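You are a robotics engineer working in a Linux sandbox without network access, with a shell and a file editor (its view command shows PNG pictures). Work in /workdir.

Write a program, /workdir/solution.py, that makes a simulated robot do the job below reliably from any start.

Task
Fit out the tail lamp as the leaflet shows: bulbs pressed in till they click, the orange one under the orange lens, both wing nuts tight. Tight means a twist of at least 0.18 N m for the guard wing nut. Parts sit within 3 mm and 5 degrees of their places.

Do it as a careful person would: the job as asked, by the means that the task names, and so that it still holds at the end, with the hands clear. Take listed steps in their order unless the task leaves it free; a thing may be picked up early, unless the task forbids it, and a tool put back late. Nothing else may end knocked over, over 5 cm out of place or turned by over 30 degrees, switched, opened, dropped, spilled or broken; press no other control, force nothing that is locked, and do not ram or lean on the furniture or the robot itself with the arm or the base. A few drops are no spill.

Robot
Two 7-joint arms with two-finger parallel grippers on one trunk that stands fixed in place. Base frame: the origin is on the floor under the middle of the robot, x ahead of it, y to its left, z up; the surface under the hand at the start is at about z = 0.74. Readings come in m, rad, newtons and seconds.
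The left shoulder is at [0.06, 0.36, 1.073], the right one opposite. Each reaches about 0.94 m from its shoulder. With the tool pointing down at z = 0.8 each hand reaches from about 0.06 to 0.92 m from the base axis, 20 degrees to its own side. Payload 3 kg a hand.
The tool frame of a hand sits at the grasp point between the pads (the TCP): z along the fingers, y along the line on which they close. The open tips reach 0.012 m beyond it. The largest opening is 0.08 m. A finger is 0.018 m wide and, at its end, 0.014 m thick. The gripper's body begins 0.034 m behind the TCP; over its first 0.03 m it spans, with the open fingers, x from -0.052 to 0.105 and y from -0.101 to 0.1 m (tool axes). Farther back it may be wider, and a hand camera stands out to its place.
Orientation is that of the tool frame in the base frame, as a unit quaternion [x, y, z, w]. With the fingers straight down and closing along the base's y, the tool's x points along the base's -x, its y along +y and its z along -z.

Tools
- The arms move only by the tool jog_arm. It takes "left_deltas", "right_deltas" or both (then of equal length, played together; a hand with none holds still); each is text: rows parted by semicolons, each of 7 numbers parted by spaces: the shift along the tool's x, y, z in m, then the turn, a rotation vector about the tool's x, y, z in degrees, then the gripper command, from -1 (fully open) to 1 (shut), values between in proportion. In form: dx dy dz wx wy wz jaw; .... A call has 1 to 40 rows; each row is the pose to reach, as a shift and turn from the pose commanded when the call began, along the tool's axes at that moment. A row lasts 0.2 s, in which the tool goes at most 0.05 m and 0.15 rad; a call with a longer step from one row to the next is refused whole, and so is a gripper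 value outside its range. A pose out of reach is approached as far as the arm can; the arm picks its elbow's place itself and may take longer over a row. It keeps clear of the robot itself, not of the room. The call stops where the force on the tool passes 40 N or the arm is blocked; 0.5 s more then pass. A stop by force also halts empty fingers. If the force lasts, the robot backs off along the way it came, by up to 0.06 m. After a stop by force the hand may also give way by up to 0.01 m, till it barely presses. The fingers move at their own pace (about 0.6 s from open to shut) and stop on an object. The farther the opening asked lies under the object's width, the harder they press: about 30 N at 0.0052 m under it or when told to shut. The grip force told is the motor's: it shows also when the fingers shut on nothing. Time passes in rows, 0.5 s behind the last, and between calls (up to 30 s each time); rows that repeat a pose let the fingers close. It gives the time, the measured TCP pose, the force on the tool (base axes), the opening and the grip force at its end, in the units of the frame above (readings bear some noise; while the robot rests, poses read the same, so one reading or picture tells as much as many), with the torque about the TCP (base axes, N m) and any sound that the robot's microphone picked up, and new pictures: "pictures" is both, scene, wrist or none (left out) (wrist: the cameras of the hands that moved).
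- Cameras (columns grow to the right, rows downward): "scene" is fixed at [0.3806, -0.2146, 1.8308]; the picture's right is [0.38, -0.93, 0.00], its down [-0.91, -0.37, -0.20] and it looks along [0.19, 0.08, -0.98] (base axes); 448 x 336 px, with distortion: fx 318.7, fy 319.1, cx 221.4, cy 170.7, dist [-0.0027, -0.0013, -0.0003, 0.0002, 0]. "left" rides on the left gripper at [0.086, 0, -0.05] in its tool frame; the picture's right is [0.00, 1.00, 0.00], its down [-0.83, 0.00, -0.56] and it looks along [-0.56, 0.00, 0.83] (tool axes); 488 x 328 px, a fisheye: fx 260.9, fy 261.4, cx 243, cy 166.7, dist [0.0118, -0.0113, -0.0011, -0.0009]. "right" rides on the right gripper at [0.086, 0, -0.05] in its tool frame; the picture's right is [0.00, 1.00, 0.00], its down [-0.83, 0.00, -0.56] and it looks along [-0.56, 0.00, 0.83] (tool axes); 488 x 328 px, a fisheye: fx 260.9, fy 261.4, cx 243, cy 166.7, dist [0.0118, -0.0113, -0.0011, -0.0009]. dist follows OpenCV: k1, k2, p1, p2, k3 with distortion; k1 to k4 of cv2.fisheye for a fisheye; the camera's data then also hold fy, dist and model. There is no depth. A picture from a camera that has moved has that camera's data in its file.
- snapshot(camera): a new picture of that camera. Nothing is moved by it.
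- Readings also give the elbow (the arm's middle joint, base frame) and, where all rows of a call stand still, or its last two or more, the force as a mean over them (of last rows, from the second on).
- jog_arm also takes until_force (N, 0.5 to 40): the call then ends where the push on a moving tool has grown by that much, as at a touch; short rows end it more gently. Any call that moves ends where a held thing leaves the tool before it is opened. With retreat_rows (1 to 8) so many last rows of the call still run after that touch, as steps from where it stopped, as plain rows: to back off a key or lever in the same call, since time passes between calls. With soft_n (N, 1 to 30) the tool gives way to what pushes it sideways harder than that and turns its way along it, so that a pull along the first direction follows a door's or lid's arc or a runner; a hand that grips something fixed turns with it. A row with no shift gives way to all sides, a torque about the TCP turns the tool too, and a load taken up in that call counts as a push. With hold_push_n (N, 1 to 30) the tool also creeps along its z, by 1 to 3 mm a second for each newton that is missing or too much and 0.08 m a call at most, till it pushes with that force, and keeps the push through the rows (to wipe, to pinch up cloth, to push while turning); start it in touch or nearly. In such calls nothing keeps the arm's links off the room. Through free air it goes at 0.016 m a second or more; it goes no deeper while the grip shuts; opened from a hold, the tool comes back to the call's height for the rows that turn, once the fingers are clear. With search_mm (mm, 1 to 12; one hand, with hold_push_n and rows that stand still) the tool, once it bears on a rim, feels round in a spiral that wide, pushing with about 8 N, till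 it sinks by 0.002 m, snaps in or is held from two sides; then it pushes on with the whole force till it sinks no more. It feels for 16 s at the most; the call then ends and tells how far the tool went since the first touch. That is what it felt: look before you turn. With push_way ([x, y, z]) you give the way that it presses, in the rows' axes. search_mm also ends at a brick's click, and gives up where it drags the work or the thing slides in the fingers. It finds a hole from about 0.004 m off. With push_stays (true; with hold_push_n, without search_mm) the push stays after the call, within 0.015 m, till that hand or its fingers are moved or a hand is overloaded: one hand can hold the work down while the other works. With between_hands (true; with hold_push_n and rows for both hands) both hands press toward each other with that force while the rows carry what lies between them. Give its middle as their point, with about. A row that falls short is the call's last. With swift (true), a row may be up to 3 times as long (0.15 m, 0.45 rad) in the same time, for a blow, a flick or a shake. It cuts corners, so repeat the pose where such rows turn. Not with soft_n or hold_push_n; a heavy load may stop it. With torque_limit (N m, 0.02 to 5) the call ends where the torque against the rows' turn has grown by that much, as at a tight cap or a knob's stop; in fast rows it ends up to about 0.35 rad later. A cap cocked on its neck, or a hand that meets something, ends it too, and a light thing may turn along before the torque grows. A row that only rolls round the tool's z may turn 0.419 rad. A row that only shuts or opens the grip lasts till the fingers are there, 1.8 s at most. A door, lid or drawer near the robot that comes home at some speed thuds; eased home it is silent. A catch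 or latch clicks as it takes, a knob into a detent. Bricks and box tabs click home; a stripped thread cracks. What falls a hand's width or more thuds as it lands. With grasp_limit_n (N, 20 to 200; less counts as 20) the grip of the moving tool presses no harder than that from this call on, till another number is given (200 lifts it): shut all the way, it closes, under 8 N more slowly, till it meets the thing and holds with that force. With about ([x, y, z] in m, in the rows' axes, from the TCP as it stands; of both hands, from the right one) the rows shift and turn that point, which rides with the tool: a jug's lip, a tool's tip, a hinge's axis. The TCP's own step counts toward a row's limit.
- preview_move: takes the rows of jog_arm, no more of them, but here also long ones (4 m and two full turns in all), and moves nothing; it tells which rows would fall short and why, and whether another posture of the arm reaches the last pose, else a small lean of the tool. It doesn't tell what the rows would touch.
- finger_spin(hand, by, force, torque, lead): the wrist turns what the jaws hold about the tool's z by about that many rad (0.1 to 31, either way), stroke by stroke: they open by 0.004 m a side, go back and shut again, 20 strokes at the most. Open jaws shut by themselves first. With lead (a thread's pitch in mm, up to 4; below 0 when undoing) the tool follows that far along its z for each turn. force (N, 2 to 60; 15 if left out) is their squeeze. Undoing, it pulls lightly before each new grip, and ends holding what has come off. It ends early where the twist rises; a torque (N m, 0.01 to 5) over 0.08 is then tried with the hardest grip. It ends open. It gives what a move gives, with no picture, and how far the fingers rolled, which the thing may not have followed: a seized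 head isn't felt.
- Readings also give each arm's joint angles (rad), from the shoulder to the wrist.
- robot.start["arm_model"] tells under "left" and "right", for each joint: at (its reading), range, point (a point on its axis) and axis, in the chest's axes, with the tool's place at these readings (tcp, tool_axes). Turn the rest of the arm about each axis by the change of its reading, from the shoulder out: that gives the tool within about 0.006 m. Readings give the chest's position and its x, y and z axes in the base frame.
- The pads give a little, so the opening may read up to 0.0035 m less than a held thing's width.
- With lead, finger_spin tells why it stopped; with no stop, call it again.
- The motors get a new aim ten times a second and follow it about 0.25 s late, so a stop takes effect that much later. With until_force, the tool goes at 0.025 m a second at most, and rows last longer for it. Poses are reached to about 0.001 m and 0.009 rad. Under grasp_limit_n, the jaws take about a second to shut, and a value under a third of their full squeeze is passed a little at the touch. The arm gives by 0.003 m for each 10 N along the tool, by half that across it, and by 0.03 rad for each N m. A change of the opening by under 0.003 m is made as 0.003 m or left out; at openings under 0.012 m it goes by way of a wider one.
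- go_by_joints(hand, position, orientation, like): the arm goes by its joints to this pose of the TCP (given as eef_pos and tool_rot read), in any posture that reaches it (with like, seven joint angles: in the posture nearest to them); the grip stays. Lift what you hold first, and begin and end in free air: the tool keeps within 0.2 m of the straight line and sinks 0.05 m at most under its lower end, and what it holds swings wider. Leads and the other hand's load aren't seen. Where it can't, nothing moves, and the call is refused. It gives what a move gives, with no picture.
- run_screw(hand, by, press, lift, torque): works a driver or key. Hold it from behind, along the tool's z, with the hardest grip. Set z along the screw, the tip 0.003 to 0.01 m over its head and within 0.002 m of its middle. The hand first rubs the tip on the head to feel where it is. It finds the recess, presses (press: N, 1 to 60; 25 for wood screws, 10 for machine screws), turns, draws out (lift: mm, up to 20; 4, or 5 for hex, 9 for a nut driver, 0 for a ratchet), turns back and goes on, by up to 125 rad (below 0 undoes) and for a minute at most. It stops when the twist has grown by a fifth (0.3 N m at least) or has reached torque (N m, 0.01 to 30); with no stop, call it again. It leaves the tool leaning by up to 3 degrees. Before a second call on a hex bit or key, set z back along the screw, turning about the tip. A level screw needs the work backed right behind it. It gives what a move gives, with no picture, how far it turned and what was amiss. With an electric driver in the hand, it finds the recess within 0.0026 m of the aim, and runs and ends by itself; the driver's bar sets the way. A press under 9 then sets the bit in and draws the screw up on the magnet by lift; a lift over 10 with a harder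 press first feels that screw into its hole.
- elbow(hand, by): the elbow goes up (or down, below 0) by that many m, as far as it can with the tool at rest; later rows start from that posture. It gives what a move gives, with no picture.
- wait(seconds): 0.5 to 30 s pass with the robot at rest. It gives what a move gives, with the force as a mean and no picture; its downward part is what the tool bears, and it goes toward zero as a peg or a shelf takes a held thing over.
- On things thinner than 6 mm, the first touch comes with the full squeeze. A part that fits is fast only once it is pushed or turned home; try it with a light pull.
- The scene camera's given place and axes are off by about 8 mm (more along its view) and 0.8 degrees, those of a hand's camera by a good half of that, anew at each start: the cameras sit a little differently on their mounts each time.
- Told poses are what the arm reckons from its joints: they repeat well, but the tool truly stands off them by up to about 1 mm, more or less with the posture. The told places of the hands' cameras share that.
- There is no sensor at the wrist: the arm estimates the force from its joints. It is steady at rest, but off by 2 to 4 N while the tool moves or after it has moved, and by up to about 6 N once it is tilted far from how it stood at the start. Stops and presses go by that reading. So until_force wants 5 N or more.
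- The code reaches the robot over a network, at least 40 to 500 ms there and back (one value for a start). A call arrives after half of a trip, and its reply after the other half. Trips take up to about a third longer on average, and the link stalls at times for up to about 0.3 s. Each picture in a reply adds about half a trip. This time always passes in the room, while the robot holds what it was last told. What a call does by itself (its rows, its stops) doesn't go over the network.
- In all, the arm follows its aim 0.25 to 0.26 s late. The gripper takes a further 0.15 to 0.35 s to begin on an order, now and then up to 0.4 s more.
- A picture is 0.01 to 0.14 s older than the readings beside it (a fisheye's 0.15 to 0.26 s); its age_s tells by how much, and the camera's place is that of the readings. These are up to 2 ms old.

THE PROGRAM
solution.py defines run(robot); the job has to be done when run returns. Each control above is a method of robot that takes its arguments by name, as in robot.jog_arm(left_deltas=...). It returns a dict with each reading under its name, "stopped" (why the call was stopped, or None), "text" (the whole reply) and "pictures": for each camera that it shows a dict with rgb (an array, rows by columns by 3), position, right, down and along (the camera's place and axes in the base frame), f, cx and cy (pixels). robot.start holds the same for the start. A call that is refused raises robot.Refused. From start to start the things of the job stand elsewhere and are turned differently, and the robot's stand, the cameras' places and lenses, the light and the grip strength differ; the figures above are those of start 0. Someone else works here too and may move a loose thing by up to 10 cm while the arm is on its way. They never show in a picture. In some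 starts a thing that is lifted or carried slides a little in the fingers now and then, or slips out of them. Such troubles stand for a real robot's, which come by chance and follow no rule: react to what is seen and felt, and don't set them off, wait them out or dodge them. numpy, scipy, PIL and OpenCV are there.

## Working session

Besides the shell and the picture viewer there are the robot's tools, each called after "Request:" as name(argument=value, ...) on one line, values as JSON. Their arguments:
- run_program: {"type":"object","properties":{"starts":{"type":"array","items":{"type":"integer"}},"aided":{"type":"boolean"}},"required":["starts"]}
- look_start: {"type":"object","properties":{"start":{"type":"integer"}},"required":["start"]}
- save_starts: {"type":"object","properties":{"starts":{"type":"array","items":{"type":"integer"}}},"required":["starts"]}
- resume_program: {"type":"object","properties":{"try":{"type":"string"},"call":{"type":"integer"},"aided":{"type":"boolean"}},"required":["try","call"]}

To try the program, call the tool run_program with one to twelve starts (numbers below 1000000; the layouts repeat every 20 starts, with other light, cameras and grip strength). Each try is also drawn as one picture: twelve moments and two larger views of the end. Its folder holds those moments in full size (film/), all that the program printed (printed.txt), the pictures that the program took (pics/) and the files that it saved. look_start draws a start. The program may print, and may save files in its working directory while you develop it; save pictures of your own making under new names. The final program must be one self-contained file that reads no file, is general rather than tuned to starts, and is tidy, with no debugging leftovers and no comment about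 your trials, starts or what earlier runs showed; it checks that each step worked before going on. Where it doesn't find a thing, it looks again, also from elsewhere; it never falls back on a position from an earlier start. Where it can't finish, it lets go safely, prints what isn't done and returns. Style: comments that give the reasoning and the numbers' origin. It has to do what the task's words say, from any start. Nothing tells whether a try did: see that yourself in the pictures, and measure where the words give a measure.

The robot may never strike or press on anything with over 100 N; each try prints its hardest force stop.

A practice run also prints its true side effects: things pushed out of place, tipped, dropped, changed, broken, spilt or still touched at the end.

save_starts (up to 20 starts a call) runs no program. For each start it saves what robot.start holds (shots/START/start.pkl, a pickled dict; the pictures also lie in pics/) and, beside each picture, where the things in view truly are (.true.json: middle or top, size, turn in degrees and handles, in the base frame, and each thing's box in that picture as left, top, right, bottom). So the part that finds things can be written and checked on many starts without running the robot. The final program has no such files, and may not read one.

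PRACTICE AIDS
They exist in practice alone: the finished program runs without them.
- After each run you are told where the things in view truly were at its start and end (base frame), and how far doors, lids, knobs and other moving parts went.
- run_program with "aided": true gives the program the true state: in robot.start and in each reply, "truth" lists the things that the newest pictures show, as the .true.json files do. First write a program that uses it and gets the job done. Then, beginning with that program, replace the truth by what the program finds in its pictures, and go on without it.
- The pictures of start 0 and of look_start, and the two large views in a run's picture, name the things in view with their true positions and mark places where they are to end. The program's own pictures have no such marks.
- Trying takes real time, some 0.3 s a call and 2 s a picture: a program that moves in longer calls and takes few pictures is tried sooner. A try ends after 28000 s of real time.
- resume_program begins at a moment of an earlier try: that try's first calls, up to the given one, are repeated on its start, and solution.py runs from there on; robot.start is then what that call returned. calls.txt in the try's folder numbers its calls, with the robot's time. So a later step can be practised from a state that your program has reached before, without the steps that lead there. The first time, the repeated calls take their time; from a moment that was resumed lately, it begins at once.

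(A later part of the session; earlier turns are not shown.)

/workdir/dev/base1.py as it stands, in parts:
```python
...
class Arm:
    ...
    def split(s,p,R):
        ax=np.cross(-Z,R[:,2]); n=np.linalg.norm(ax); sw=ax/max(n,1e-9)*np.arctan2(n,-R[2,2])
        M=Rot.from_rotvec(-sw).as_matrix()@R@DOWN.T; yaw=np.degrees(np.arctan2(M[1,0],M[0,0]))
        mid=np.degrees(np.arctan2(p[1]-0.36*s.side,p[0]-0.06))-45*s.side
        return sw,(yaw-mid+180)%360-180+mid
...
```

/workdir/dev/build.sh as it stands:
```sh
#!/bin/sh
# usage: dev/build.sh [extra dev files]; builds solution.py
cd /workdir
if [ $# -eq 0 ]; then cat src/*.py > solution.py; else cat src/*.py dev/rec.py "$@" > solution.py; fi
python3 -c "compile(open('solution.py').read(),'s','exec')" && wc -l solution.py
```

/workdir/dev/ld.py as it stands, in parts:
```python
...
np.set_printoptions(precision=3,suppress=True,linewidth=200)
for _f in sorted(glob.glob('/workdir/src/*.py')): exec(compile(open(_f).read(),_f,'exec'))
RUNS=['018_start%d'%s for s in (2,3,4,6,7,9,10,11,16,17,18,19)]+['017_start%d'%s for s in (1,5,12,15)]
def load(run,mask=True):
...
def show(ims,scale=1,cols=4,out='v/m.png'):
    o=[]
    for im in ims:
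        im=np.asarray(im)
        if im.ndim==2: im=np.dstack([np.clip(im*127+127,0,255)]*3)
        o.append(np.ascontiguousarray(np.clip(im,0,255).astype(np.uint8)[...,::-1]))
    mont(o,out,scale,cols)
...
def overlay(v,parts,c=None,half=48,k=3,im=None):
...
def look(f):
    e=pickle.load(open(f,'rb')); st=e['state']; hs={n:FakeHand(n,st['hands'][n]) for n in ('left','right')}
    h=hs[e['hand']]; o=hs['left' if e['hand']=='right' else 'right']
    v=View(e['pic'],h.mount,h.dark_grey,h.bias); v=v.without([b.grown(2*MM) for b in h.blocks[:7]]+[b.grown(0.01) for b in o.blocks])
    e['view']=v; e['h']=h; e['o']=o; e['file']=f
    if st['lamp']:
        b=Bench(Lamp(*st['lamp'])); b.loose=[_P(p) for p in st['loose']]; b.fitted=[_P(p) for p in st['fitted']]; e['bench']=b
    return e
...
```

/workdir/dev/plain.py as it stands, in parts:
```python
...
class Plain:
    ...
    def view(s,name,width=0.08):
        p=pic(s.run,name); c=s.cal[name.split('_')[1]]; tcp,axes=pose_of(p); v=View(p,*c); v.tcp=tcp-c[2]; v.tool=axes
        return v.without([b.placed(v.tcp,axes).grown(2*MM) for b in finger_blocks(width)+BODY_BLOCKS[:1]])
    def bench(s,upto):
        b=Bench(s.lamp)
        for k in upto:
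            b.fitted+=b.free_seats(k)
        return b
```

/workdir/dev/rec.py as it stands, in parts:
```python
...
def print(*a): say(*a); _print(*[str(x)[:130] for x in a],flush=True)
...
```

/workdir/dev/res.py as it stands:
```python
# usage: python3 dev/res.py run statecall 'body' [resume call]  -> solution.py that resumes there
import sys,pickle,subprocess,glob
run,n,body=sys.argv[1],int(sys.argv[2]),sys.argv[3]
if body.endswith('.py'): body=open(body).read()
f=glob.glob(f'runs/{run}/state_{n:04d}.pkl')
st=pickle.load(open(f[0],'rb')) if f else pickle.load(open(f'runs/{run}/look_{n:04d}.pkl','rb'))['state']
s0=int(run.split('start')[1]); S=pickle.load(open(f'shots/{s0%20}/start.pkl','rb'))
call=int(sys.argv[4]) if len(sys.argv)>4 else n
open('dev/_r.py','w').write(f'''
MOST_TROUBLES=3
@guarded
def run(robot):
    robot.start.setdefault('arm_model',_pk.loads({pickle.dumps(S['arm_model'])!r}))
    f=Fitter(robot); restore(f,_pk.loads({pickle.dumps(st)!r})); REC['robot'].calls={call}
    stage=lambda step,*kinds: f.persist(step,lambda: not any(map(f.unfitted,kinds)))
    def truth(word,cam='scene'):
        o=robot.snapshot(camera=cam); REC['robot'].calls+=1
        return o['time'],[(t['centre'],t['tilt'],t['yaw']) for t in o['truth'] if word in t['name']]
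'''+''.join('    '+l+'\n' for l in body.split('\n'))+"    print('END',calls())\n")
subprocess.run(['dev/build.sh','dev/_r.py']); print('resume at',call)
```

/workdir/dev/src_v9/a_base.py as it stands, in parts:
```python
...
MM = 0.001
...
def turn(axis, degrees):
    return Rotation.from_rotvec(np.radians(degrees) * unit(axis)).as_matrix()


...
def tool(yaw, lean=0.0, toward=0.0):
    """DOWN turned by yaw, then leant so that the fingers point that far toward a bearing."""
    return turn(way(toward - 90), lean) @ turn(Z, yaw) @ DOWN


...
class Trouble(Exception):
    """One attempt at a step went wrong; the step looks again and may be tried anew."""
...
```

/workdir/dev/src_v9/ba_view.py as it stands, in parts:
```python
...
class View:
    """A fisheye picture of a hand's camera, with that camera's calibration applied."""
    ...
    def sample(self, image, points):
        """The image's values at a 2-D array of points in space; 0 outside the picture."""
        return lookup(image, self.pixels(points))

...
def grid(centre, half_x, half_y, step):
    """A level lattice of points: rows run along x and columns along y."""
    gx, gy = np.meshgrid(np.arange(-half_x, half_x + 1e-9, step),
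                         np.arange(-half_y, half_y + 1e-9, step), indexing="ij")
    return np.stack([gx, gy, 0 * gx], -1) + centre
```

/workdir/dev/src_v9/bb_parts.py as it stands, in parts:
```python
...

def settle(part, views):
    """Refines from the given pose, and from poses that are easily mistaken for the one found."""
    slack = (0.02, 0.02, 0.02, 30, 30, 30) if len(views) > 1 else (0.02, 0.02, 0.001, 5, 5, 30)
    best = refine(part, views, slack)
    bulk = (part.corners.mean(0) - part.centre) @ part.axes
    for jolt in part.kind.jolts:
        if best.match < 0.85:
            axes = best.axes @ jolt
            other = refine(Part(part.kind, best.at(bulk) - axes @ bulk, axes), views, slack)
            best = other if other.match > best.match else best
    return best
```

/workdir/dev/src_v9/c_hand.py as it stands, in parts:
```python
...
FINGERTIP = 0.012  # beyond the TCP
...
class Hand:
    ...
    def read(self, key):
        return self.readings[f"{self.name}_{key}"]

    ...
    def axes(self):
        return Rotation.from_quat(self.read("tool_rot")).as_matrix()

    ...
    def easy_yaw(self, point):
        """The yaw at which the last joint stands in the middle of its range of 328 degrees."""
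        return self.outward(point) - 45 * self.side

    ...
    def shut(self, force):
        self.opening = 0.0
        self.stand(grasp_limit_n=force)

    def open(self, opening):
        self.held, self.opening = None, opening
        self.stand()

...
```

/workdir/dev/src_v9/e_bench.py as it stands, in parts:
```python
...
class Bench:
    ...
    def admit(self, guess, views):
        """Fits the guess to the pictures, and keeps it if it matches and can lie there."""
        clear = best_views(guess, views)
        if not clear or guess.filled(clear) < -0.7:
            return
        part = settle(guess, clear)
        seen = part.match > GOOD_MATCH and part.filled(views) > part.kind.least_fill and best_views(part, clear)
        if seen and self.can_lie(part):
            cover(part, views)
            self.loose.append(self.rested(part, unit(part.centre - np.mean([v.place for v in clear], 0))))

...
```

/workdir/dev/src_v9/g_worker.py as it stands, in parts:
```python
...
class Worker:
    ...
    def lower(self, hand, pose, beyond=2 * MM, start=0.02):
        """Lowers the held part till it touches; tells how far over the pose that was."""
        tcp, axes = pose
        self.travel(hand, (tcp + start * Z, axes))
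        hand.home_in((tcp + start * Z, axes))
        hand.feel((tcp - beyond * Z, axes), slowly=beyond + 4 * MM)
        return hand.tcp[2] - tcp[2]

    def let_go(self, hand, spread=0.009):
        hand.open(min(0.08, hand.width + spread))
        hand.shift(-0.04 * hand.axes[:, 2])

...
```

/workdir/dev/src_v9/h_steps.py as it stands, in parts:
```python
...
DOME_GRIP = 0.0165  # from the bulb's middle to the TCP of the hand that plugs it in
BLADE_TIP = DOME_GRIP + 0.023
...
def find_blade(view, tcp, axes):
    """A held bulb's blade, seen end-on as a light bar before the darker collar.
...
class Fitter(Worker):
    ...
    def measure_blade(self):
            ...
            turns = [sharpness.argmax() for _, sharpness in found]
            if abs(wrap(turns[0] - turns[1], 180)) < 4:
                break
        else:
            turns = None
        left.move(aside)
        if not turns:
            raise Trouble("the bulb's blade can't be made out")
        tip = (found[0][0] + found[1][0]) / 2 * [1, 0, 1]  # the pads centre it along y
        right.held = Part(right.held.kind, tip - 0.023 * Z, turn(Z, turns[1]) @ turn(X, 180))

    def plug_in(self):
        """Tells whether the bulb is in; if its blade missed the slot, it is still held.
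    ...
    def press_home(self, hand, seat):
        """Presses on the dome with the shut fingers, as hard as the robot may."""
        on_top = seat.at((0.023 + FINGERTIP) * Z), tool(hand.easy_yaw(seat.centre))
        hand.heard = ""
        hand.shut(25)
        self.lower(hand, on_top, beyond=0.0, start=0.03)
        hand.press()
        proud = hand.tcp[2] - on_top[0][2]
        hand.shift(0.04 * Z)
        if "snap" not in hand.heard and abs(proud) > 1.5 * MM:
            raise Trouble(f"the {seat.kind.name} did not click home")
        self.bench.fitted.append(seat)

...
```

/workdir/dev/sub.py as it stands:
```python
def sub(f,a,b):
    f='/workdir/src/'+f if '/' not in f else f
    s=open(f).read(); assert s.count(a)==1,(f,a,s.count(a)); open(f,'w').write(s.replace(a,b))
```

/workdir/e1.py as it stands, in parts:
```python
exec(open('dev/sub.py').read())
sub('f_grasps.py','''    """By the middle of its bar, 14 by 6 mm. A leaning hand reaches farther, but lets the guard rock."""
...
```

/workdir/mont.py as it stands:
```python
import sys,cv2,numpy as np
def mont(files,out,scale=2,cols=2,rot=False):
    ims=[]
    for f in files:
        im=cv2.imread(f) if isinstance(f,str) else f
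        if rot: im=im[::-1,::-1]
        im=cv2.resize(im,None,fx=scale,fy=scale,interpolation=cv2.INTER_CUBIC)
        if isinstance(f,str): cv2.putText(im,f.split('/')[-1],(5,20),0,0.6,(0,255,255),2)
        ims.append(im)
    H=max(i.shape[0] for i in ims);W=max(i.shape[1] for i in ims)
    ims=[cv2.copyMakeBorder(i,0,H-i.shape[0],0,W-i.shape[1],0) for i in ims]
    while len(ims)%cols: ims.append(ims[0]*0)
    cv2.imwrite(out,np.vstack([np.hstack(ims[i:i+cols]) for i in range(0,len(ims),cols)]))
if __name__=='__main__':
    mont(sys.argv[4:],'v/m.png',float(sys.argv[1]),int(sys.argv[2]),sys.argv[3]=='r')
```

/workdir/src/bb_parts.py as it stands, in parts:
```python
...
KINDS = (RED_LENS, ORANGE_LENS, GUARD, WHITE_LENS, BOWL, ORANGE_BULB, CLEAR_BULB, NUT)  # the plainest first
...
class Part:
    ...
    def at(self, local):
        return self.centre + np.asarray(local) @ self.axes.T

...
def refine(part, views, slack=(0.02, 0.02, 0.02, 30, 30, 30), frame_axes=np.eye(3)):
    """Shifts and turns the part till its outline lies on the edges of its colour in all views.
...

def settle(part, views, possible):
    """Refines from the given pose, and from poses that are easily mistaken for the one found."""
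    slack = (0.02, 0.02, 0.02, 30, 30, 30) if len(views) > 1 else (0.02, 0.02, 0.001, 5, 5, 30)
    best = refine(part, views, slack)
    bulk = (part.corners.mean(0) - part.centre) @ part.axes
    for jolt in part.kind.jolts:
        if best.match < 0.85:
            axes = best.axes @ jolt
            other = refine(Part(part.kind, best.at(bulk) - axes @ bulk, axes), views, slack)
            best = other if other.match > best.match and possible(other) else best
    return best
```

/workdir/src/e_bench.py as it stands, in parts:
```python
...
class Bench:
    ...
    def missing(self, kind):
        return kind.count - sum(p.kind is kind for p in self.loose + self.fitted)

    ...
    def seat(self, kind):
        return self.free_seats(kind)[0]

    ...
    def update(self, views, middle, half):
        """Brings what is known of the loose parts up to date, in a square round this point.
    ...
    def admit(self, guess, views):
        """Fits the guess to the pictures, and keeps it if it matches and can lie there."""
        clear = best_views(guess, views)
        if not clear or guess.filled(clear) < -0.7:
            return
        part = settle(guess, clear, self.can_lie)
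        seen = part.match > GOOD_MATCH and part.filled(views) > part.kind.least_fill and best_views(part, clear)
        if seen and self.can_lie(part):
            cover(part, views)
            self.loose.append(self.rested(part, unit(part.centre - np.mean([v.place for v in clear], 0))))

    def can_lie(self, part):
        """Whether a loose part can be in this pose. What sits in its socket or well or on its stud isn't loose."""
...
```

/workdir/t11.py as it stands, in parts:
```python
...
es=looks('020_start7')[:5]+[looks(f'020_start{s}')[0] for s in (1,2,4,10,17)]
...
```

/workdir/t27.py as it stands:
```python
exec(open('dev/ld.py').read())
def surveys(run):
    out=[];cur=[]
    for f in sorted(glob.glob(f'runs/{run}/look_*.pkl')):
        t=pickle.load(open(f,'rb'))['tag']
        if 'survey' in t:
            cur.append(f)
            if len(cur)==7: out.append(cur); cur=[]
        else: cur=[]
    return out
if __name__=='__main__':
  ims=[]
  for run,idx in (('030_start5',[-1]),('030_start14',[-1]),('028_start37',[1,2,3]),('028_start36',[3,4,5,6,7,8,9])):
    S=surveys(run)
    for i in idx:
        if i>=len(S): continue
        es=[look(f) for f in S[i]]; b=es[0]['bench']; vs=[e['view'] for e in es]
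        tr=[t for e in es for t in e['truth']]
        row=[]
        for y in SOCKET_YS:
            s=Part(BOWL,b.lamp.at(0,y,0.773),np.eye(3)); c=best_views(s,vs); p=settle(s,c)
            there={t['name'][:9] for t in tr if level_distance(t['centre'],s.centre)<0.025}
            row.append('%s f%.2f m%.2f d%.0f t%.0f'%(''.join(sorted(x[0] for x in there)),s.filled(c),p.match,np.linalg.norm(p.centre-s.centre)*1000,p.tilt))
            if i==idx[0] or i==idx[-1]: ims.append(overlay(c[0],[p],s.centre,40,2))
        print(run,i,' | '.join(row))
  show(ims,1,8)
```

View /workdir/v/m.png

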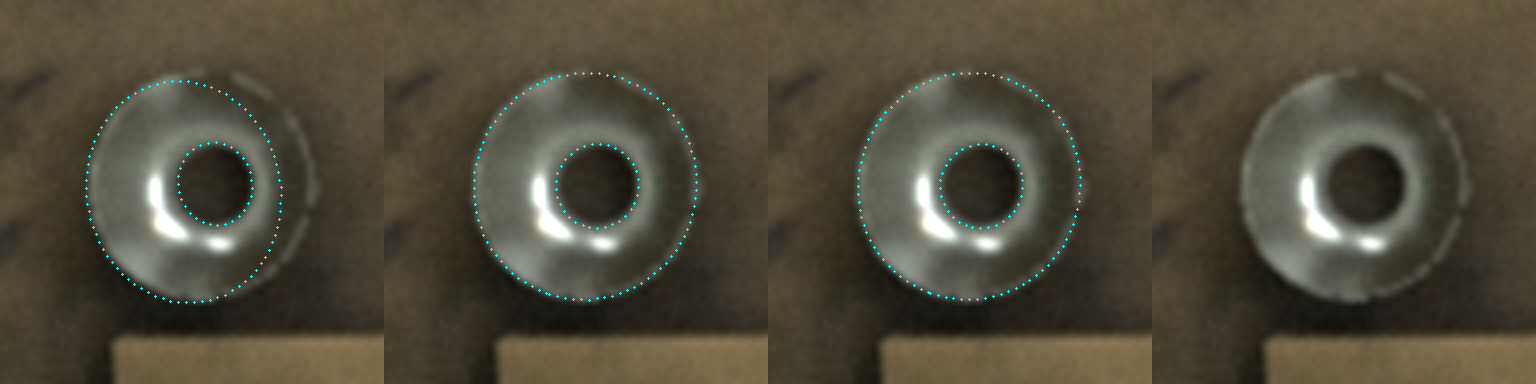

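```bash
cd /workdir; cat > /tmp/e.py <<'E'
exec(open('dev/sub.py').read())
sub('src/bb_parts.py','''    best = refine(part, views, slack)
    bulk''','''    best = refine(part, views, slack)
    if not possible(best):  # a shadow on the outline can lead the fit astray; it is then kept as the part rests
        best = refine(part, views, (0.02, 0.02, 0.001, 1, 1, 30))
    bulk''')
E
python3 /tmp/e.py; cat > t52.py <<'E'
import sys,os
ver=sys.argv[1]
src=open('dev/ld.py').read()
if ver!='new': src=src.replace('/workdir/src/','/workdir/dev/%s/'%ver)
exec(src)
exec(open('t27.py').read().split("if __name__")[0].split('\n',1)[1])
out={}
for run in sorted(os.listdir('runs')):
    if run[:3] not in ('031','032','033','040'): continue
    for i,S in enumerate(surveys(run)):
        try: es=[look(f) for f in S]
        except Exception as x: print(run,x); break
        b=es[0]['bench']; b.update([e['view'] for e in es],b.lamp.at(0,0,0),0.6)
        out[run,i]=([(p.kind.name,p.centre,p.tilt,p.match) for p in b.loose],len(b.fitted),{k.name:b.missing(k) for k in KINDS if b.missing(k)},[t for e in es for t in e['truth']])
pickle.dump(out,open(f'/tmp/sv_{ver}.pkl','wb'))
E
(time python3 t52.py new) 2>&1 | tail -4 & python3 t52.py src_v9; wait
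cat > t53.py <<'E'
import pickle,numpy as np,sys
A=pickle.load(open('/tmp/sv_src_v9.pkl','rb')); B=pickle.load(open('/tmp/sv_new.pkl','rb'))
print(len(A),'surveys; missing old',sum(sum(a[2].values()) for a in A.values()),'new',sum(sum(a[2].values()) for a in B.values()))
for k in A:
    a,b=A[k],B[k]
    def only(a,b): return [(n,c.round(3).tolist(),round(t),round(m,2),[x['name'] for x in a[3] if np.linalg.norm(c-x['centre'])<0.012][:1] if a[3] else '?') for n,c,t,m in a[0] if not any(n==n2 and np.linalg.norm(c-c2)<0.006 for n2,c2,_,_ in b[0])]
    if only(a,b) or only(b,a) or a[1]!=b[1] or b[2]: print(k,'OLD',only(a,b),a[1],a[2],'NEW',only(b,a),b[1],b[2])
E
python3 t53.py
```

```text
real	8m47.860s
user	8m35.766s
sys	0m4.815s
134 surveys; missing old 134 new 129
('032_start30', 0) OLD [('clear bulb', [0.534, 0.311, 0.758], 126, np.float64(0.86), ['clear bulb'])] 0 {} NEW [('clear bulb', [0.528, 0.307, 0.759], 52, np.float64(0.73), ['clear bulb'])] 0 {}
('033_start21', 7) OLD [] 3 {'orange bulb': 1} NEW [] 3 {'orange bulb': 1}
('033_start21', 9) OLD [] 3 {'orange bulb': 1} NEW [] 3 {'orange bulb': 1}
('033_start21', 10) OLD [] 4 {'orange bulb': 1} NEW [] 4 {'orange bulb': 1}
('033_start21', 11) OLD [] 8 {'orange bulb': 1} NEW [] 8 {'orange bulb': 1}
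('033_start21', 12) OLD [] 8 {'orange bulb': 1} NEW [] 8 {'orange bulb': 1}
('033_start21', 13) OLD [] 8 {'orange bulb': 1} NEW [] 8 {'orange bulb': 1}
('033_start21', 14) OLD [] 9 {'orange bulb': 1} NEW [] 9 {'orange bulb': 1}
('033_start21', 15) OLD [] 9 {'orange bulb': 1} NEW [] 9 {'orange bulb': 1}
('033_start21', 16) OLD [] 9 {'guard': 1, 'orange bulb': 1} NEW [] 9 {'guard': 1, 'orange bulb': 1}
('033_start21', 17) OLD [] 9 {'guard': 1, 'orange bulb': 1} NEW [] 9 {'guard': 1, 'orange bulb': 1}
('033_start21', 18) OLD [] 9 {'guard': 1, 'orange bulb': 1} NEW [] 9 {'guard': 1, 'orange bulb': 1}
('033_start21', 19) OLD [] 9 {'guard': 1, 'orange bulb': 1} NEW [] 9 {'guard': 1, 'orange bulb': 1}
('033_start21', 20) OLD [] 9 {'guard': 1, 'orange bulb': 1} NEW [] 9 {'guard': 1, 'orange bulb': 1}
('033_start21', 21) OLD [] 9 {'guard': 1, 'orange bulb': 1} NEW [] 9 {'guard': 1, 'orange bulb': 1}
('033_start21', 22) OLD [] 9 {'guard': 1, 'orange bulb': 1} NEW [] 9 {'guard': 1, 'orange bulb': 1}
('033_start21', 23) OLD [] 9 {'guard': 1, 'orange bulb': 1} NEW [] 9 {'guard': 1, 'orange bulb': 1}
('033_start21', 24) OLD [] 9 {'guard': 1, 'orange bulb': 1} NEW [] 9 {'guard': 1, 'orange bulb': 1}
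('033_start21', 25) OLD [] 9 {'guard': 1, 'orange bulb': 1} NEW [] 9 {'guard': 1, 'orange bulb': 1}
('033_start21', 26) OLD [] 9 {'guard': 1, 'orange bulb': 1, 'wing nut': 1} NEW [] 9 {'guard': 1, 'orange bulb': 1, 'wing nut': 1}
('033_start21', 27) OLD [] 10 {'guard': 1, 'orange bulb': 1} NEW [] 10 {'guard': 1, 'orange bulb': 1}
('033_start21', 28) OLD [] 10 {'guard': 1, 'orange bulb': 1} NEW [] 10 {'guard': 1, 'orange bulb': 1}
('033_start21', 29) OLD [] 10 {'guard': 1, 'orange bulb': 1} NEW [] 10 {'guard': 1, 'orange bulb': 1}
('033_start21', 30) OLD [] 10 {'guard': 1, 'orange bulb': 1} NEW [] 10 {'guard': 1, 'orange bulb': 1}
('033_start22', 1) OLD [] 0 {'clear bulb': 1} NEW [] 0 {'clear bulb': 1}
('033_start22', 2) OLD [] 0 {'clear bulb': 1} NEW [] 0 {'clear bulb': 1}
('033_start22', 3) OLD [] 0 {'clear bulb': 1} NEW [] 0 {'clear bulb': 1}
('033_start22', 4) OLD [] 0 {'clear bulb': 1} NEW [] 0 {'clear bulb': 1}
('033_start22', 5) OLD [] 1 {'clear bulb': 1} NEW [] 1 {'clear bulb': 1}
('033_start22', 6) OLD [] 3 {'clear bulb': 1} NEW [] 3 {'clear bulb': 1}
('033_start22', 7) OLD [] 5 {'clear bulb': 1} NEW [] 5 {'clear bulb': 1}
('033_start22', 8) OLD [] 9 {'clear bulb': 1} NEW [] 9 {'clear bulb': 1}
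('033_start22', 9) OLD [] 10 {'clear bulb': 1, 'wing nut': 1} NEW [] 10 {'clear bulb': 1, 'wing nut': 1}
('033_start22', 10) OLD [] 10 {'clear bulb': 1, 'wing nut': 1} NEW [] 10 {'clear bulb': 1, 'wing nut': 1}
('033_start22', 11) OLD [] 10 {'clear bulb': 1, 'wing nut': 1} NEW [] 10 {'clear bulb': 1, 'wing nut': 1}
('033_start22', 12) OLD [] 10 {'clear bulb': 1, 'wing nut': 1} NEW [] 10 {'clear bulb': 1, 'wing nut': 1}
('033_start22', 13) OLD [] 10 {'wing nut': 1} NEW [] 10 {'wing nut': 1}
('033_start23', 6) OLD [('bowl', [0.71, -0.24, 0.769], 35, np.float64(0.66), []), ('clear bulb', [0.562, 0.021, 0.789], 59, np.float64(0.86), ['clear bulb'])] 2 {} NEW [('clear bulb', [0.717, -0.233, 0.774], 69, np.float64(0.61), [])] 2 {'bowl': 1}
('033_start23', 7) OLD [] 2 {'clear bulb': 1} NEW [] 2 {'clear bulb': 1}
('033_start23', 8) OLD [] 2 {'clear bulb': 1} NEW [] 2 {'clear bulb': 1}
('033_start23', 9) OLD [] 2 {'clear bulb': 1} NEW [] 2 {'clear bulb': 1}
('033_start23', 10) OLD [] 2 {'clear bulb': 1} NEW [('clear bulb', [0.547, 0.018, 0.783], 55, np.float64(0.5), ['clear bulb'])] 2 {}
('033_start23', 11) OLD [] 2 {'clear bulb': 1} NEW [] 2 {'clear bulb': 1}
('033_start23', 12) OLD [] 2 {'clear bulb': 1} NEW [] 2 {'clear bulb': 1}
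('033_start23', 13) OLD [] 6 {'clear bulb': 1} NEW [] 6 {'clear bulb': 1}
('033_start23', 14) OLD [] 6 {'clear bulb': 1} NEW [] 6 {'clear bulb': 1}
('033_start26', 1) OLD [] 1 {'clear bulb': 1} NEW [] 1 {'clear bulb': 1}
('033_start26', 2) OLD [] 2 {'clear bulb': 1} NEW [] 2 {'clear bulb': 1}
('033_start26', 3) OLD [] 2 {'clear bulb': 1} NEW [] 2 {'clear bulb': 1}
('033_start26', 4) OLD [] 2 {'clear bulb': 1} NEW [] 2 {'clear bulb': 1}
('033_start26', 5) OLD [] 2 {'clear bulb': 1} NEW [] 2 {'clear bulb': 1}
('033_start26', 6) OLD [] 4 {'clear bulb': 1} NEW [] 4 {'clear bulb': 1}
('033_start26', 7) OLD [] 6 {'clear bulb': 1} NEW [] 6 {'clear bulb': 1}
('033_start26', 8) OLD [] 6 {'clear bulb': 1} NEW [] 6 {'clear bulb': 1}
('033_start26', 9) OLD [] 6 {'clear bulb': 1} NEW [] 6 {'clear bulb': 1}
('033_start26', 10) OLD [] 7 {'clear bulb': 1} NEW [] 7 {'clear bulb': 1}
('033_start26', 11) OLD [] 7 {'clear bulb': 1} NEW [] 7 {'clear bulb': 1}
('033_start26', 12) OLD [] 7 {'clear bulb': 1} NEW [] 7 {'clear bulb': 1}
('033_start26', 13) OLD [] 8 {'clear bulb': 1} NEW [] 8 {'clear bulb': 1}
('033_start38', 5) OLD [] 1 {'clear bulb': 1} NEW [('clear bulb', [0.542, 0.013, 0.79], 54, np.float64(0.68), ['clear bulb'])] 1 {}
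('033_start38', 6) OLD [] 2 {'clear bulb': 1} NEW [('clear bulb', [0.543, 0.013, 0.79], 55, np.float64(0.66), ['clear bulb'])] 2 {}
('033_start38', 7) OLD [] 2 {'clear bulb': 1} NEW [('clear bulb', [0.54, 0.016, 0.79], 41, np.float64(0.66), ['clear bulb'])] 2 {}
('033_start38', 8) OLD [] 2 {'clear bulb': 1} NEW [] 2 {'clear bulb': 1}
('033_start38', 9) OLD [] 2 {'clear bulb': 1} NEW [] 2 {'clear bulb': 1}
('033_start38', 10) OLD [] 2 {'clear bulb': 2} NEW [] 2 {'clear bulb': 2}
('033_start38', 11) OLD [] 7 {'guard': 1, 'bowl': 1, 'clear bulb': 2} NEW [] 7 {'guard': 1, 'bowl': 1, 'clear bulb': 2}
('033_start38', 12) OLD [] 7 {'guard': 1, 'bowl': 1, 'clear bulb': 2} NEW [] 7 {'guard': 1, 'bowl': 1, 'clear bulb': 2}
('033_start38', 13) OLD [] 7 {'guard': 1, 'bowl': 1, 'clear bulb': 2} NEW [] 7 {'guard': 1, 'bowl': 1, 'clear bulb': 2}
('033_start38', 14) OLD [] 7 {'guard': 1, 'bowl': 1, 'clear bulb': 2} NEW [] 7 {'guard': 1, 'bowl': 1, 'clear bulb': 2}
('033_start38', 15) OLD [] 7 {'guard': 1, 'clear bulb': 2} NEW [] 7 {'guard': 1, 'clear bulb': 2}
('033_start38', 16) OLD [] 7 {'guard': 1, 'clear bulb': 1} NEW [] 7 {'guard': 1, 'clear bulb': 1}
('033_start38', 17) OLD [] 7 {'guard': 1, 'bowl': 1, 'clear bulb': 2} NEW [] 7 {'guard': 1, 'bowl': 1, 'clear bulb': 2}
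('033_start38', 18) OLD [] 7 {'guard': 1, 'bowl': 1, 'clear bulb': 2} NEW [] 7 {'guard': 1, 'bowl': 1, 'clear bulb': 2}
('033_start38', 19) OLD [] 7 {'guard': 1, 'bowl': 1, 'clear bulb': 2} NEW [] 7 {'guard': 1, 'bowl': 1, 'clear bulb': 2}
('033_start38', 20) OLD [] 7 {'guard': 1, 'bowl': 1, 'clear bulb': 2} NEW [] 7 {'guard': 1, 'bowl': 1, 'clear bulb': 2}
('033_start38', 21) OLD [] 7 {'guard': 1, 'clear bulb': 1} NEW [] 7 {'guard': 1, 'clear bulb': 1}
('033_start38', 22) OLD [] 7 {'guard': 1, 'bowl': 1, 'clear bulb': 2} NEW [] 7 {'guard': 1, 'bowl': 1, 'clear bulb': 2}
('033_start40', 1) OLD [] 1 {'orange bulb': 1} NEW [] 1 {'orange bulb': 1}
('040_start47', 1) OLD [] 3 {'bowl': 1} NEW [('bowl', [0.505, -0.363, 0.751], 0, np.float64(0.87), '?')] 3 {}
('040_start49', 0) OLD [] 0 {'wing nut': 1} NEW [] 0 {'wing nut': 1}
('040_start50', 1) OLD [] 1 {'clear bulb': 1} NEW [] 1 {'clear bulb': 1}
('040_start50', 2) OLD [] 1 {'clear bulb': 1} NEW [] 1 {'clear bulb': 1}
('040_start50', 3) OLD [] 1 {'clear bulb': 1} NEW [] 1 {'clear bulb': 1}
('040_start51', 0) OLD [] 0 {'bowl': 1} NEW [('bowl', [0.505, -0.401, 0.757], 0, np.float64(0.8), '?')] 0 {}
```

```bash
cd /workdir; cat > /tmp/e.py <<'E'
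exec(open('dev/sub.py').read())
sub('src/bb_parts.py','''    if not possible(best):  # a shadow on the outline can lead the fit astray; it is then kept as the part rests
        best = refine(part, views, (0.02, 0.02, 0.001, 1, 1, 30))
''','')
sub('src/bb_parts.py','def settle(part, views, possible):','def settle(part, views):')
sub('src/bb_parts.py',' and possible(other) else',' else')
sub('src/e_bench.py','''        part = settle(guess, clear, self.can_lie)
''','''        part = settle(guess, clear)
        if not self.can_lie(part):  # a shadow on its outline can tip a fit, so it is also tried as it was guessed
            part = refine(guess, clear, (0.02, 0.02, 0.001, 1, 1, 30))
''')
E
python3 /tmp/e.py; sed -i "s/if only(a,b) or only(b,a) or a\[1\]!=b\[1\] or b\[2\]:/if only(a,b) or only(b,a) or a[1]!=b[1]:/" t53.py; (python3 t52.py new; python3 t53.py) > /tmp/sv.txt 2>&1 &
cd /workdir; for r in runs/03[0-3]_* runs/040*; do grep -h "blade" $r/log.txt 2>/dev/null | head -40 | awk -v r=$r '{print r, $0}'; done | cut -c1-150 | awk 'NR%1==0' | head -30; sed -n 80,100p dev/rec.py
```

```text
runs/031_start25 [  100  104]     blade 1 [ 0.2 -0.2] 0.60/0.027
runs/031_start25 [  104  109]     blade 0 [-1.4 -0.6] 0.40/0.034
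runs/031_start25 [  203  245]     blade 103 [0.6 0.4] 0.21/0.025
runs/031_start25 [  207  249]     blade 102 [-1.  -0.8] 0.22/0.018
runs/031_start25 [  303  381]     blade 169 [-0.   0.2] 0.31/0.022
runs/031_start25 [  307  385]     blade 169 [-1.4 -0.4] 0.47/0.034
runs/031_start25 [  402  520]     blade 11 [1.2 0.4] 0.59/0.031
runs/031_start25 [  406  524]     blade 12 [-1.   0.2] 0.39/0.026
runs/031_start29 [  115  117]     blade 168 [1.  0.8] 0.49/0.038
runs/031_start29 [  119  123]     blade 168 [-0.   0.2] 0.72/0.035
runs/031_start29 [  198  242]     blade 169 [ 1.  -0.4] 0.63/0.036
runs/031_start29 [  203  247]     blade 169 [-0.6  0.4] 0.73/0.044
runs/031_start29 [  314  392]     blade 11 [1.2 0.8] 0.59/0.033
runs/031_start29 [  318  398]     blade 11 [0.2 0.6] 0.56/0.034
runs/031_start29 [  430  545]     blade 16 [-0.  1.] 0.47/0.033
runs/031_start29 [  434  550]     blade 15 [-1.6 -1. ] 0.59/0.033
runs/031_start34 [   98  105]     blade 164 [-0.8 -1. ] 0.43/0.033
runs/031_start34 [  102  110]     blade 164 [ 0.8 -0.2] 0.43/0.033
runs/031_start34 [  209  246]     blade 106 [ 0.8 -0.2] 0.36/0.028
runs/031_start34 [  213  250]     blade 106 [1. 1.] 0.49/0.032
runs/031_start34 [  324  392]     blade 168 [0.4 0.6] 0.53/0.033
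runs/031_start34 [  328  396]     blade 169 [1.2 1. ] 0.27/0.033
runs/031_start34 [  438  531]     blade 147 [-0.6  0.2] 0.44/0.022
runs/031_start34 [  442  536]     blade 147 [0.6 0.6] 0.47/0.032
runs/031_start35 [  158  168]     blade 177 [ 0.2 -1.4] 0.34/0.026
runs/031_start35 [  163  173]     blade 177 [-1.   0.4] 0.42/0.041
runs/031_start35 [  286  314]     blade 10 [ 0.8 -0.6] 0.47/0.032
runs/031_start35 [  290  320]     blade 10 [-0.4  0.8] 0.46/0.033
runs/031_start35 [  429  496]     blade 11 [-0. -1.] 0.44/0.036
runs/031_start35 [  434  501]     blade 11 [-0.8 -0. ] 0.39/0.032
def find_blade(v,t,a):
    p,c=_fb(v,t,a); b=c.argmax(); say('    blade',b,np.round(p[:2]*1000,1),'%.2f/%.3f'%(c[b],np.roll(c,-b)[25:-25].max())); return p,c
def _hold(s,h): REC['prior']=h.held
wrap_log(Fitter,'check_hold',before=_hold,after=lambda s,o,h:say('    hold moved',np.round((h.held.centre-REC['prior'].centre)*1000,1),'%.1f deg'%angle_between(h.held.axes[:,2],REC['prior'].axes[:,2]),cmp(h.held.placed(h.tcp,h.axes))))
wrap_log(Hand,'stand',after=lambda s,o,*a,**k:k.get('hold_push_n') and say('    push',k,'tcp',s.tcp,'F',s.read('contact_force'),'w',s.width))
def _roll(s,o,p,a,d,*x,**k):
    if 'torque_limit' in k or 'hold_push_n' in k: say('      roll %.0f z %.4f ff %s w %s Tz %s'%(d,s.tcp[2],s.read('finger_force'),s.width,s.read('wrist_torque')[2]),s.read('contact_force'))
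wrap_log(Hand,'roll',after=_roll)

def guarded(f):
    def g(robot):
        try: f(robot)
        except Exception as e:
            import traceback; say(traceback.format_exc()); _print('CRASH',repr(e)[:150],[fr.name for fr in traceback.extract_tb(e.__traceback__) if fr.name!='g'])
    return g
wrap_log(Bench,'follow_lamp',before=lambda s,v:REC.update(l=s.lamp),after=lambda s,o,v:s.lamp is not REC['l'] and say('LAMP MOVED',(s.lamp.middle-REC['l'].middle)[:2]*1000,s.lamp.yaw-REC['l'].yaw))
wrap_log(Hand,'feel',after=lambda s,o,p,*a,**k:k.get('slowly')==0.009 and say('    peck short %.1f'%(o*1000),np.round((s.tcp-p[0])[:2]*1000,1),'F',s.read('contact_force')))
```

```bash
cd /workdir; cat > t54.py <<'E'
exec(open('dev/ld.py').read())
import os
def bar_middle(view,tcp,axes,middle,angle):
    light=np.log(view.rgb.mean(2)+4)
    R=turn(Z,angle)
    cs=grid(middle,0.003,0.003,0.1*MM).reshape(-1,1,3)
    def line(xs,ys): return np.array([(x,y,0) for x in xs for y in ys])*MM@R.T
    S=lambda pts: view.sample(light,tcp+(cs+pts)@axes.T).mean(1)
    L=np.arange(-5,5.1,1); W=(-1,0,1)
    sc=S(line(L,(-1.2,1.2)))-S(line(L,(-2.2,2.2)))+0.5*(S(line((-7,7),W))-S(line((-8,8),W)))
    return cs[sc.argmax(),0],sc.max()
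rows=[];ims=[]
for run in sorted(os.listdir('runs')):
    if run[:3] not in ('030','031','032','033','040'): continue
    es=[]
    for f in sorted(glob.glob(f'runs/{run}/look_*.pkl')):
        raw=pickle.load(open(f,'rb'))
        if 'measure_blade' in raw['tag']: es.append((int(f[-8:-4]),f))
    for (n0,f0),(n1,f1) in zip(es,es[1:]):
        if n1-n0>5: continue
        out=[]
        for f in (f0,f1):
            e=look(f); v=View(e['pic'],e['h'].mount,e['h'].dark_grey,e['h'].bias); o=e['o']
            m,sh=find_blade(v,o.tcp,o.axes); t,sc=bar_middle(v,o.tcp,o.axes,m,sh.argmax())
            tr=[x for x in e['truth'] if 'bulb' in x['name'] and np.linalg.norm(o.tcp-x['centre'])<0.03]
            out.append((m,t,sh.argmax(),tr and ((tr[0]['centre']-o.tcp)@o.axes,tr[0]['tilt']),v,o))
        m=(out[0][0]+out[1][0])/2*1e3; t=(out[0][1]+out[1][1])/2*1e3
        tt=out[0][3] and out[1][3] and ((out[0][3][0]+out[1][3][0])/2*1e3,(out[0][3][1]-out[1][3][1])/2)
        rows.append((run,n0,m,t,out[1][2],tt))
        if abs(m[0])>1.5 or abs(t[0]-m[0])>0.5:
            print(run,n0,'collar',m[:2].round(1),'tip',t[:2].round(1),'tilt %.1f'%np.degrees((t-m)[0]/10.5),'ang',out[1][2],'true',tt and (tt[0].round(1),tt[1]))
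            if abs(m[0])>2.5:
              for x in out: ims.append(overlay(x[4],[],x[5].tcp+BLADE_TIP*x[5].axes[:,2],48,3))
T=np.array([(r[2][0],np.degrees((r[3]-r[2])[0]/10.5),np.degrees((r[3]-r[2])[1]/10.5),r[5][1] if r[5] else np.nan) for r in rows])
print(len(T),'sd',np.nanstd(T,0),'median abs',np.nanmedian(np.abs(T),0))
pickle.dump(rows,open('/tmp/blades.pkl','wb'))
show(ims[:12],1,4)
E
python3 t54.py
```

```text
031_start25 64 collar [-0.6 -0.4] tip [ 0.8 -0.5] tilt 7.9 ang 0 true (array([-0.6, -0.5, 17.7]), 0.0)
031_start29 67 collar [0.5 0.5] tip [ 1.4 -0.5] tilt 5.2 ang 168 true (array([ 0.3,  0. , 16.5]), 0.0)
031_start29 114 collar [ 0.2 -0. ] tip [ 1.3 -0.2] tilt 6.3 ang 169 true (array([ 0.3,  0.1, 17.7]), 0.0)
031_start29 178 collar [0.7 0.7] tip [-0.8 -0.2] tilt -7.9 ang 11 true (array([ 0.9, -0. , 17.1]), 0.0)
031_start29 244 collar [-0.8 -0. ] tip [-1.4 -0.4] tilt -3.3 ang 15 true (array([-0.3,  0.3, 17. ]), 1.0)
031_start34 129 collar [0.9 0.4] tip [ 0.3 -0.3] tilt -3.3 ang 106 true (array([ 0.7, -0.1, 17.8]), 0.0)
031_start34 202 collar [0.8 0.8] tip [1.6 0.3] tilt 4.6 ang 169 true (array([ 0.8,  0.2, 17.4]), 0.0)
031_start35 85 collar [-0.4 -0.5] tip [1.4 0.4] tilt 9.8 ang 177 true (array([-0.3, -0.3, 17.6]), 0.0)
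031_start35 233 collar [-0.4 -0.5] tip [ 0.9 -0.2] tilt 7.1 ang 11 true (array([-0.2, -0.5, 17.6]), 0.0)
031_start35 300 collar [0.5 0.2] tip [ 2.  -0.1] tilt 8.2 ang 153 true (array([ 0.9, -0.3, 18.6]), 0.0)
031_start36 124 collar [ 1.2 -0. ] tip [3.3 0.1] tilt 11.7 ang 169 true (array([ 1. ,  0.3, 16.5]), -0.5)
031_start36 203 collar [0.2 0.2] tip [-1.1 -0.1] tilt -6.8 ang 8 true (array([ 0.1, -0.1, 15.3]), 0.0)
031_start36 240 collar [-0.8 -0.2] tip [-2.9  0.5] tilt -11.2 ang 11 true (array([-1. ,  0.1, 17.8]), 2.0)
032_start24 128 collar [-1.9 -0.1] tip [0.1 0.5] tilt 10.9 ang 11 true (array([-1.5,  0.2, 17.7]), 1.0)
032_start24 177 collar [-0.6  0.7] tip [0.7 0.4] tilt 7.1 ang 13 true (array([-0.9, -0.1, 16.1]), 1.0)
032_start27 68 collar [-0.  -0.4] tip [0.5 0.3] tilt 3.0 ang 5 true (array([-0.1, -0.2, 15.5]), 0.0)
032_start27 117 collar [ 0.2 -0.4] tip [ 2.4 -1.2] tilt 12.3 ang 159 true (array([ 0.4, -0.2, 17.1]), 0.0)
032_start27 168 collar [0.2 0.5] tip [1.  0.7] tilt 4.6 ang 3 true (array([-0. ,  0.2, 15.8]), 0.0)
032_start27 221 collar [ 0.4 -0.1] tip [1.3 0.1] tilt 4.9 ang 12 true (array([ 0.3,  0.1, 17.4]), 0.0)
032_start30 284 collar [0.1 0.3] tip [ 1.8 -0.3] tilt 9.3 ang 163 true (array([-0. , -0.3, 16.1]), 0.0)
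032_start37 292 collar [-0.7  0.4] tip [0.9 0.4] tilt 9.0 ang 168 true (array([-1.1, -0.4, 17.5]), 0.0)
032_start39 63 collar [0.2 0.5] tip [1.1 1.5] tilt 4.9 ang 10 true (array([ 0.5, -0. , 16.5]), 0.0)
033_start21 65 collar [ 1.3 -0.5] tip [2.3 0.7] tilt 5.7 ang 170 true (array([ 1.1,  0.2, 17.3]), -2.0)
033_start21 144 collar [ 0.6 -0.3] tip [ 2.9 -0.2] tilt 12.8 ang 178 true (array([ 0.9,  0.3, 16.2]), 0.0)
033_start22 65 collar [0.3 0.3] tip [ 3.  -0.3] tilt 14.7 ang 0 true (array([ 0.5, -0.3, 16.8]), 0.0)
033_start22 328 collar [ 0.6 -0.1] tip [2.  0.9] tilt 7.9 ang 33 true (array([ 0.8, -0.1, 15.1]), 0.0)
033_start23 69 collar [-1.4  0.1] tip [-0.6  0.1] tilt 4.4 ang 5 true (array([-0.9, -0.3, 16. ]), 2.0)
033_start23 200 collar [-0.1  0.7] tip [0.6 0.2] tilt 3.8 ang 16 true (array([ 0.1, -0.3, 15.2]), -0.5)
033_start23 265 collar [-0.4  0.2] tip [ 0.7 -0.4] tilt 6.3 ang 12 true (array([-0.6,  0.2, 16.3]), 0.0)
033_start23 421 collar [-3.3 -0.2] tip [-3.1  0. ] tilt 1.1 ang 146 true (array([-2.9,  0.1, 16.7]), 1.5)
033_start26 70 collar [-0.2 -0. ] tip [ 0.3 -0.8] tilt 3.0 ang 15 true (array([-0.3, -0.4, 16.1]), 0.0)
033_start26 220 collar [ 1.1 -0. ] tip [2.1 0.4] tilt 5.7 ang 169 true (array([ 0.9, -0.3, 18.2]), 0.0)
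033_start26 273 collar [-0.3 -0.3] tip [ 1.  -0.8] tilt 7.1 ang 12 true (array([-0.1, -0.3, 16.6]), 0.0)
033_start38 360 collar [-7.1  0.2] tip [-5.9  1.2] tilt 6.8 ang 68 true (array([-3.8,  0.1, 15.9]), 15.0)
033_start38 400 collar [-5.3 -2.5] tip [-3.7 -0.4] tilt 9.0 ang 57 true (array([-6.1,  0.5, 14.7]), 31.0)
033_start38 403 collar [-5.3 -2.5] tip [-3.7 -0.5] tilt 8.7 ang 77 true (array([-6.4,  0.5, 14.7]), -31.0)
033_start38 406 collar [-5.4 -2.9] tip [-4.2 -2.9] tilt 6.5 ang 8 true (array([-6.4,  0.4, 14.5]), 31.0)
033_start38 460 collar [-0.3 -0.1] tip [ 0.4 -1.8] tilt 3.8 ang 89 true (array([ 0. ,  0. , 17.7]), 0.0)
033_start40 421 collar [3.9 1.9] tip [4.6 1.2] tilt 3.8 ang 132 true (array([ 0.1, -0. , 17. ]), 0.0)
040_start47 68 collar [-0.5  0.7] tip [ 0.7 -0.4] tilt 6.5 ang 7 true []
040_start47 122 collar [ 0.3 -0.4] tip [1.2 0.3] tilt 4.9 ang 177 true []
040_start48 118 collar [ 0.1 -0. ] tip [ 1.2 -0.5] tilt 6.0 ang 166 true []
040_start48 181 collar [0.8 0.1] tip [ 0.2 -0.5] tilt -3.0 ang 168 true []
040_start48 244 collar [0.5 0.4] tip [ 1.3 -0.5] tilt 4.4 ang 168 true []
040_start49 61 collar [0.7 0.2] tip [1.4 0.9] tilt 3.8 ang 169 true []
040_start49 104 collar [ 0.9 -0.1] tip [ 0.4 -0. ] tilt -2.7 ang 169 true []
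040_start49 169 collar [ 1.1 -0.4] tip [ 0.3 -0.3] tilt -4.4 ang 11 true []
040_start50 144 collar [ 4.2 -0.1] tip [ 5.  -0.7] tilt 4.6 ang 167 true []
040_start50 426 collar [-0.4  0.3] tip [-1.4  0.5] tilt -5.2 ang 169 true []
040_start51 61 collar [-0.9  0.6] tip [-2.9  0.6] tilt -10.9 ang 163 true []
040_start51 213 collar [ 0.1 -0.2] tip [ 0.9 -1. ] tilt 4.4 ang 0 true []
106 sd [1.407 4.546 3.865 6.141] median abs [0.4   2.046 2.456 0.   ]
```

```bash
cd /workdir; cat > /tmp/e.py <<'E'
exec(open('dev/sub.py').read())
sub('src/h_steps.py','''        tip = (found[0][0] + found[1][0]) / 2 * [1, 0, 1]  # the pads centre it along y
''','''        tip = (found[0][0] + found[1][0]) / 2 * [1, 0, 1]  # the pads centre it along y
        if abs(tip[0]) > 2.2 * MM:  # end-on, that can't be told from a lean of 4 degrees, which may jam in the slot
            raise Trouble("the bulb sits askew in the hand")
''')
sub('src/h_steps.py','''        """Presses on the dome with the shut fingers, as hard as the robot may."""
        on_top = seat.at((0.023 + FINGERTIP) * Z), tool(hand.easy_yaw(seat.centre))
        hand.heard = ""
        hand.shut(25)
''','''        """Rights the bulb between the pads, since it can lean along its slot, and presses on its dome."""
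        axes = tool(self.bench.lamp.yaw)
        round_it, on_top = (seat.at((DOME_GRIP + 3 * MM) * Z), axes), (seat.at((0.023 + FINGERTIP) * Z), axes)
        hand.heard, hand.opening = "", 0.04
        self.lower(hand, round_it, beyond=0.0, start=0.03)
        hand.shut(20)
        self.let_go(hand)
        hand.shut(25)
''')
E
python3 /tmp/e.py; grep -n "call 1[3-9][0-9]\|Trouble\|pressed\|peck" runs/040_start50/log.txt | sed -n 1,40p | cut -c1-170; ls runs/040_start50 | grep -v "look_0[2-9]" | tr '\n' ' '; cat /tmp/sv.txt
```

```text
18:[  162  175]     peck short 0.3 [-0.2  0.2] F [-0.9, 0.7, -0.1]
20:[  167  205]     pressed [0.6031 0.0118 0.8054] F [-3.3, 1.9, 2.9]
30:[  218  257]   hand_over call 132
35:[  266  319]     peck short 4.1 [ 0.2 -0. ] F [-0.1, 0.7, -0.8]
36:[  273  333]     peck short 4.4 [0.5 0.3] F [0.3, 2.1, 1.1]
37:[  280  345]     peck short 1.3 [-0.4  0.9] F [-0.7, 2.9, 2.6]
38:[  288  386]     pressed [ 0.6055 -0.0655  0.8063] F [3.4, 3.4, 1.0]
41:[  304  445]     pressed [ 0.6039 -0.0718  0.8265] F [1.0, 1.0, 3.7]
42:[  306  451] Trouble: the clear bulb did not click home.
43:[  306  451] RECOVER call 193
49:[  356  533]     pressed [ 0.6034 -0.0719  0.8266] F [0.2, 0.2, 2.6]
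50:[  357  540] Trouble: the clear bulb did not click home.
57:[  405  619]     pressed [ 0.6032 -0.0721  0.8263] F [-0.2, 0.3, 1.1]
58:[  407  624] Trouble: the clear bulb did not click home.
66:[  453  685]     pressed [ 0.6037 -0.0717  0.8218] F [-0.8, -0.5, 0.4]
81:[  568  820]     peck short 0.5 [ 0.4 -0.1] F [-2.7, 2.8, 0.1]
83:[  574  857]     pressed [ 0.6035 -0.1558  0.8026] F [-2.3, 3.4, 1.0]
99:[  673  973]     peck short 0.3 [-0.   0.2] F [0.0, 1.2, 1.1]
101:[  680 1006]     pressed [0.6033 0.0964 0.8058] F [1.7, 4.0, 0.3]
calls.txt film film.png joints.txt log.txt look_0003.pkl look_0006.pkl look_0008.pkl look_0010.pkl look_0012.pkl look_0015.pkl look_0017.pkl look_0019.pkl look_0021.pkl look_0023.pkl look_0025.pkl look_0027.pkl look_0029.pkl look_0031.pkl look_0034.pkl look_0036.pkl look_0038.pkl look_0041.pkl look_0043.pkl look_0046.pkl look_0059.pkl look_0061.pkl look_0064.pkl look_0082.pkl look_0085.pkl look_0107.pkl look_0109.pkl look_0112.pkl look_0124.pkl look_0126.pkl look_0129.pkl look_0144.pkl look_0147.pkl look_0198.pkl look_1007.pkl look_1009.pkl pics printed.txt solution.py state_0038.pkl state_0104.pkl state_0211.pkl state_0249.pkl state_0286.pkl state_0301.pkl state_0379.pkl state_0445.pkl state_0467.pkl state_0491.pkl state_0514.pkl state_0541.pkl state_0567.pkl state_0595.pkl state_0623.pkl state_0647.pkl state_0687.pkl state_0745.pkl state_0852.pkl state_0915.pkl 
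```

```bash
cd /workdir; python3 dev/res.py 040_start50 198 "for h in f.hands: h.opening=h.width; h.held=None
f.free_hands(); n0=len(f.bench.fitted); say(truth('bulb')); say(truth('lamp'))
f.persist(f.fit_bulb,lambda: len(f.bench.fitted)>n0); f.park(f.right); say(truth('bulb')); say(truth('lamp'))" 193
```

```text
1915 solution.py
resume at 193
```

Request:
resume_program(try="040_start50", call=193, aided=true)

```text
start 50: the program ran to its end; ended at 308 s after 3 calls; force stops 0; side effects: none; picture: runs/041_start50/film.png
truly, at the start (base frame, m): lamp guard middle [0.82, -0.03, 0.771], turned -90.0 degrees; reflector bowl middle [0.493, -0.286, 0.751], turned 47.0 degrees; orange lens middle [0.715, -0.08, 0.767], turned -90.0 degrees; reflector bowl middle [0.595, -0.404, 0.763], turned 22.0 degrees; red lens middle [0.705, 0.134, 0.767], turned -6.0 degrees; reflector bowl middle [0.829, -0.275, 0.763], turned -19.0 degrees; red lens middle [0.711, -0.168, 0.767], turned 12.0 degrees; reflector bowl middle [0.748, -0.378, 0.763], turned -20.0 degrees; white lens middle [0.725, 0.034, 0.767], turned 163.0 degrees; orange bulb middle [0.653, 0.194, 0.762], turned -76.0 degrees; clear bulb middle [0.635, 0.318, 0.762], turned 161.0 degrees; clear bulb middle [0.535, 0.312, 0.757], turned 152.0 degrees; clear bulb middle [0.529, 0.226, 0.75], turned -76.0 degrees; guard wing nut middle [0.785, 0.208, 0.759], turned -50.0 degrees; guard wing nut middle [0.678, 0.348, 0.759], turned -116.0 degrees; tail lamp housing middle [0.599, -0.024, 0.782], turned -90.0 degrees
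truly, at the end (base frame, m): lamp guard middle [0.82, -0.03, 0.771], turned -90.0 degrees; reflector bowl middle [0.493, -0.286, 0.751], turned 47.0 degrees; orange lens middle [0.715, -0.08, 0.767], turned -90.0 degrees; reflector bowl middle [0.595, -0.404, 0.763], turned 22.0 degrees; red lens middle [0.705, 0.134, 0.767], turned -6.0 degrees; reflector bowl middle [0.829, -0.275, 0.763], turned -19.0 degrees; red lens middle [0.711, -0.168, 0.767], turned 12.0 degrees; reflector bowl middle [0.748, -0.378, 0.763], turned -20.0 degrees; white lens middle [0.725, 0.034, 0.767], turned 163.0 degrees; orange bulb middle [0.654, 0.194, 0.762], turned -76.0 degrees; clear bulb middle [0.603, 0.012, 0.787], turned 89.0 degrees; clear bulb middle [0.603, -0.072, 0.787], turned 90.0 degrees; clear bulb middle [0.529, 0.226, 0.75], turned -76.0 degrees; guard wing nut middle [0.785, 0.208, 0.759], turned -50.0 degrees; guard wing nut middle [0.678, 0.348, 0.759], turned -116.0 degrees; tail lamp housing middle [0.599, -0.024, 0.782], turned -90.0 degrees
CRASH KeyError('time') ['run', 'truth']
```

```bash
cd /workdir; sed -i "s/return o\['time'\],/return /" dev/res.py; python3 dev/res.py 040_start50 198 "for h in f.hands: h.opening=h.width; h.held=None
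f.free_hands(); n0=len(f.bench.fitted); say(truth('bulb')); say(truth('lamp'))
f.persist(f.fit_bulb,lambda: len(f.bench.fitted)>n0); f.park(f.right); say(truth('bulb')); say(truth('lamp'))" 193
```

```text
1915 solution.py
resume at 193
```

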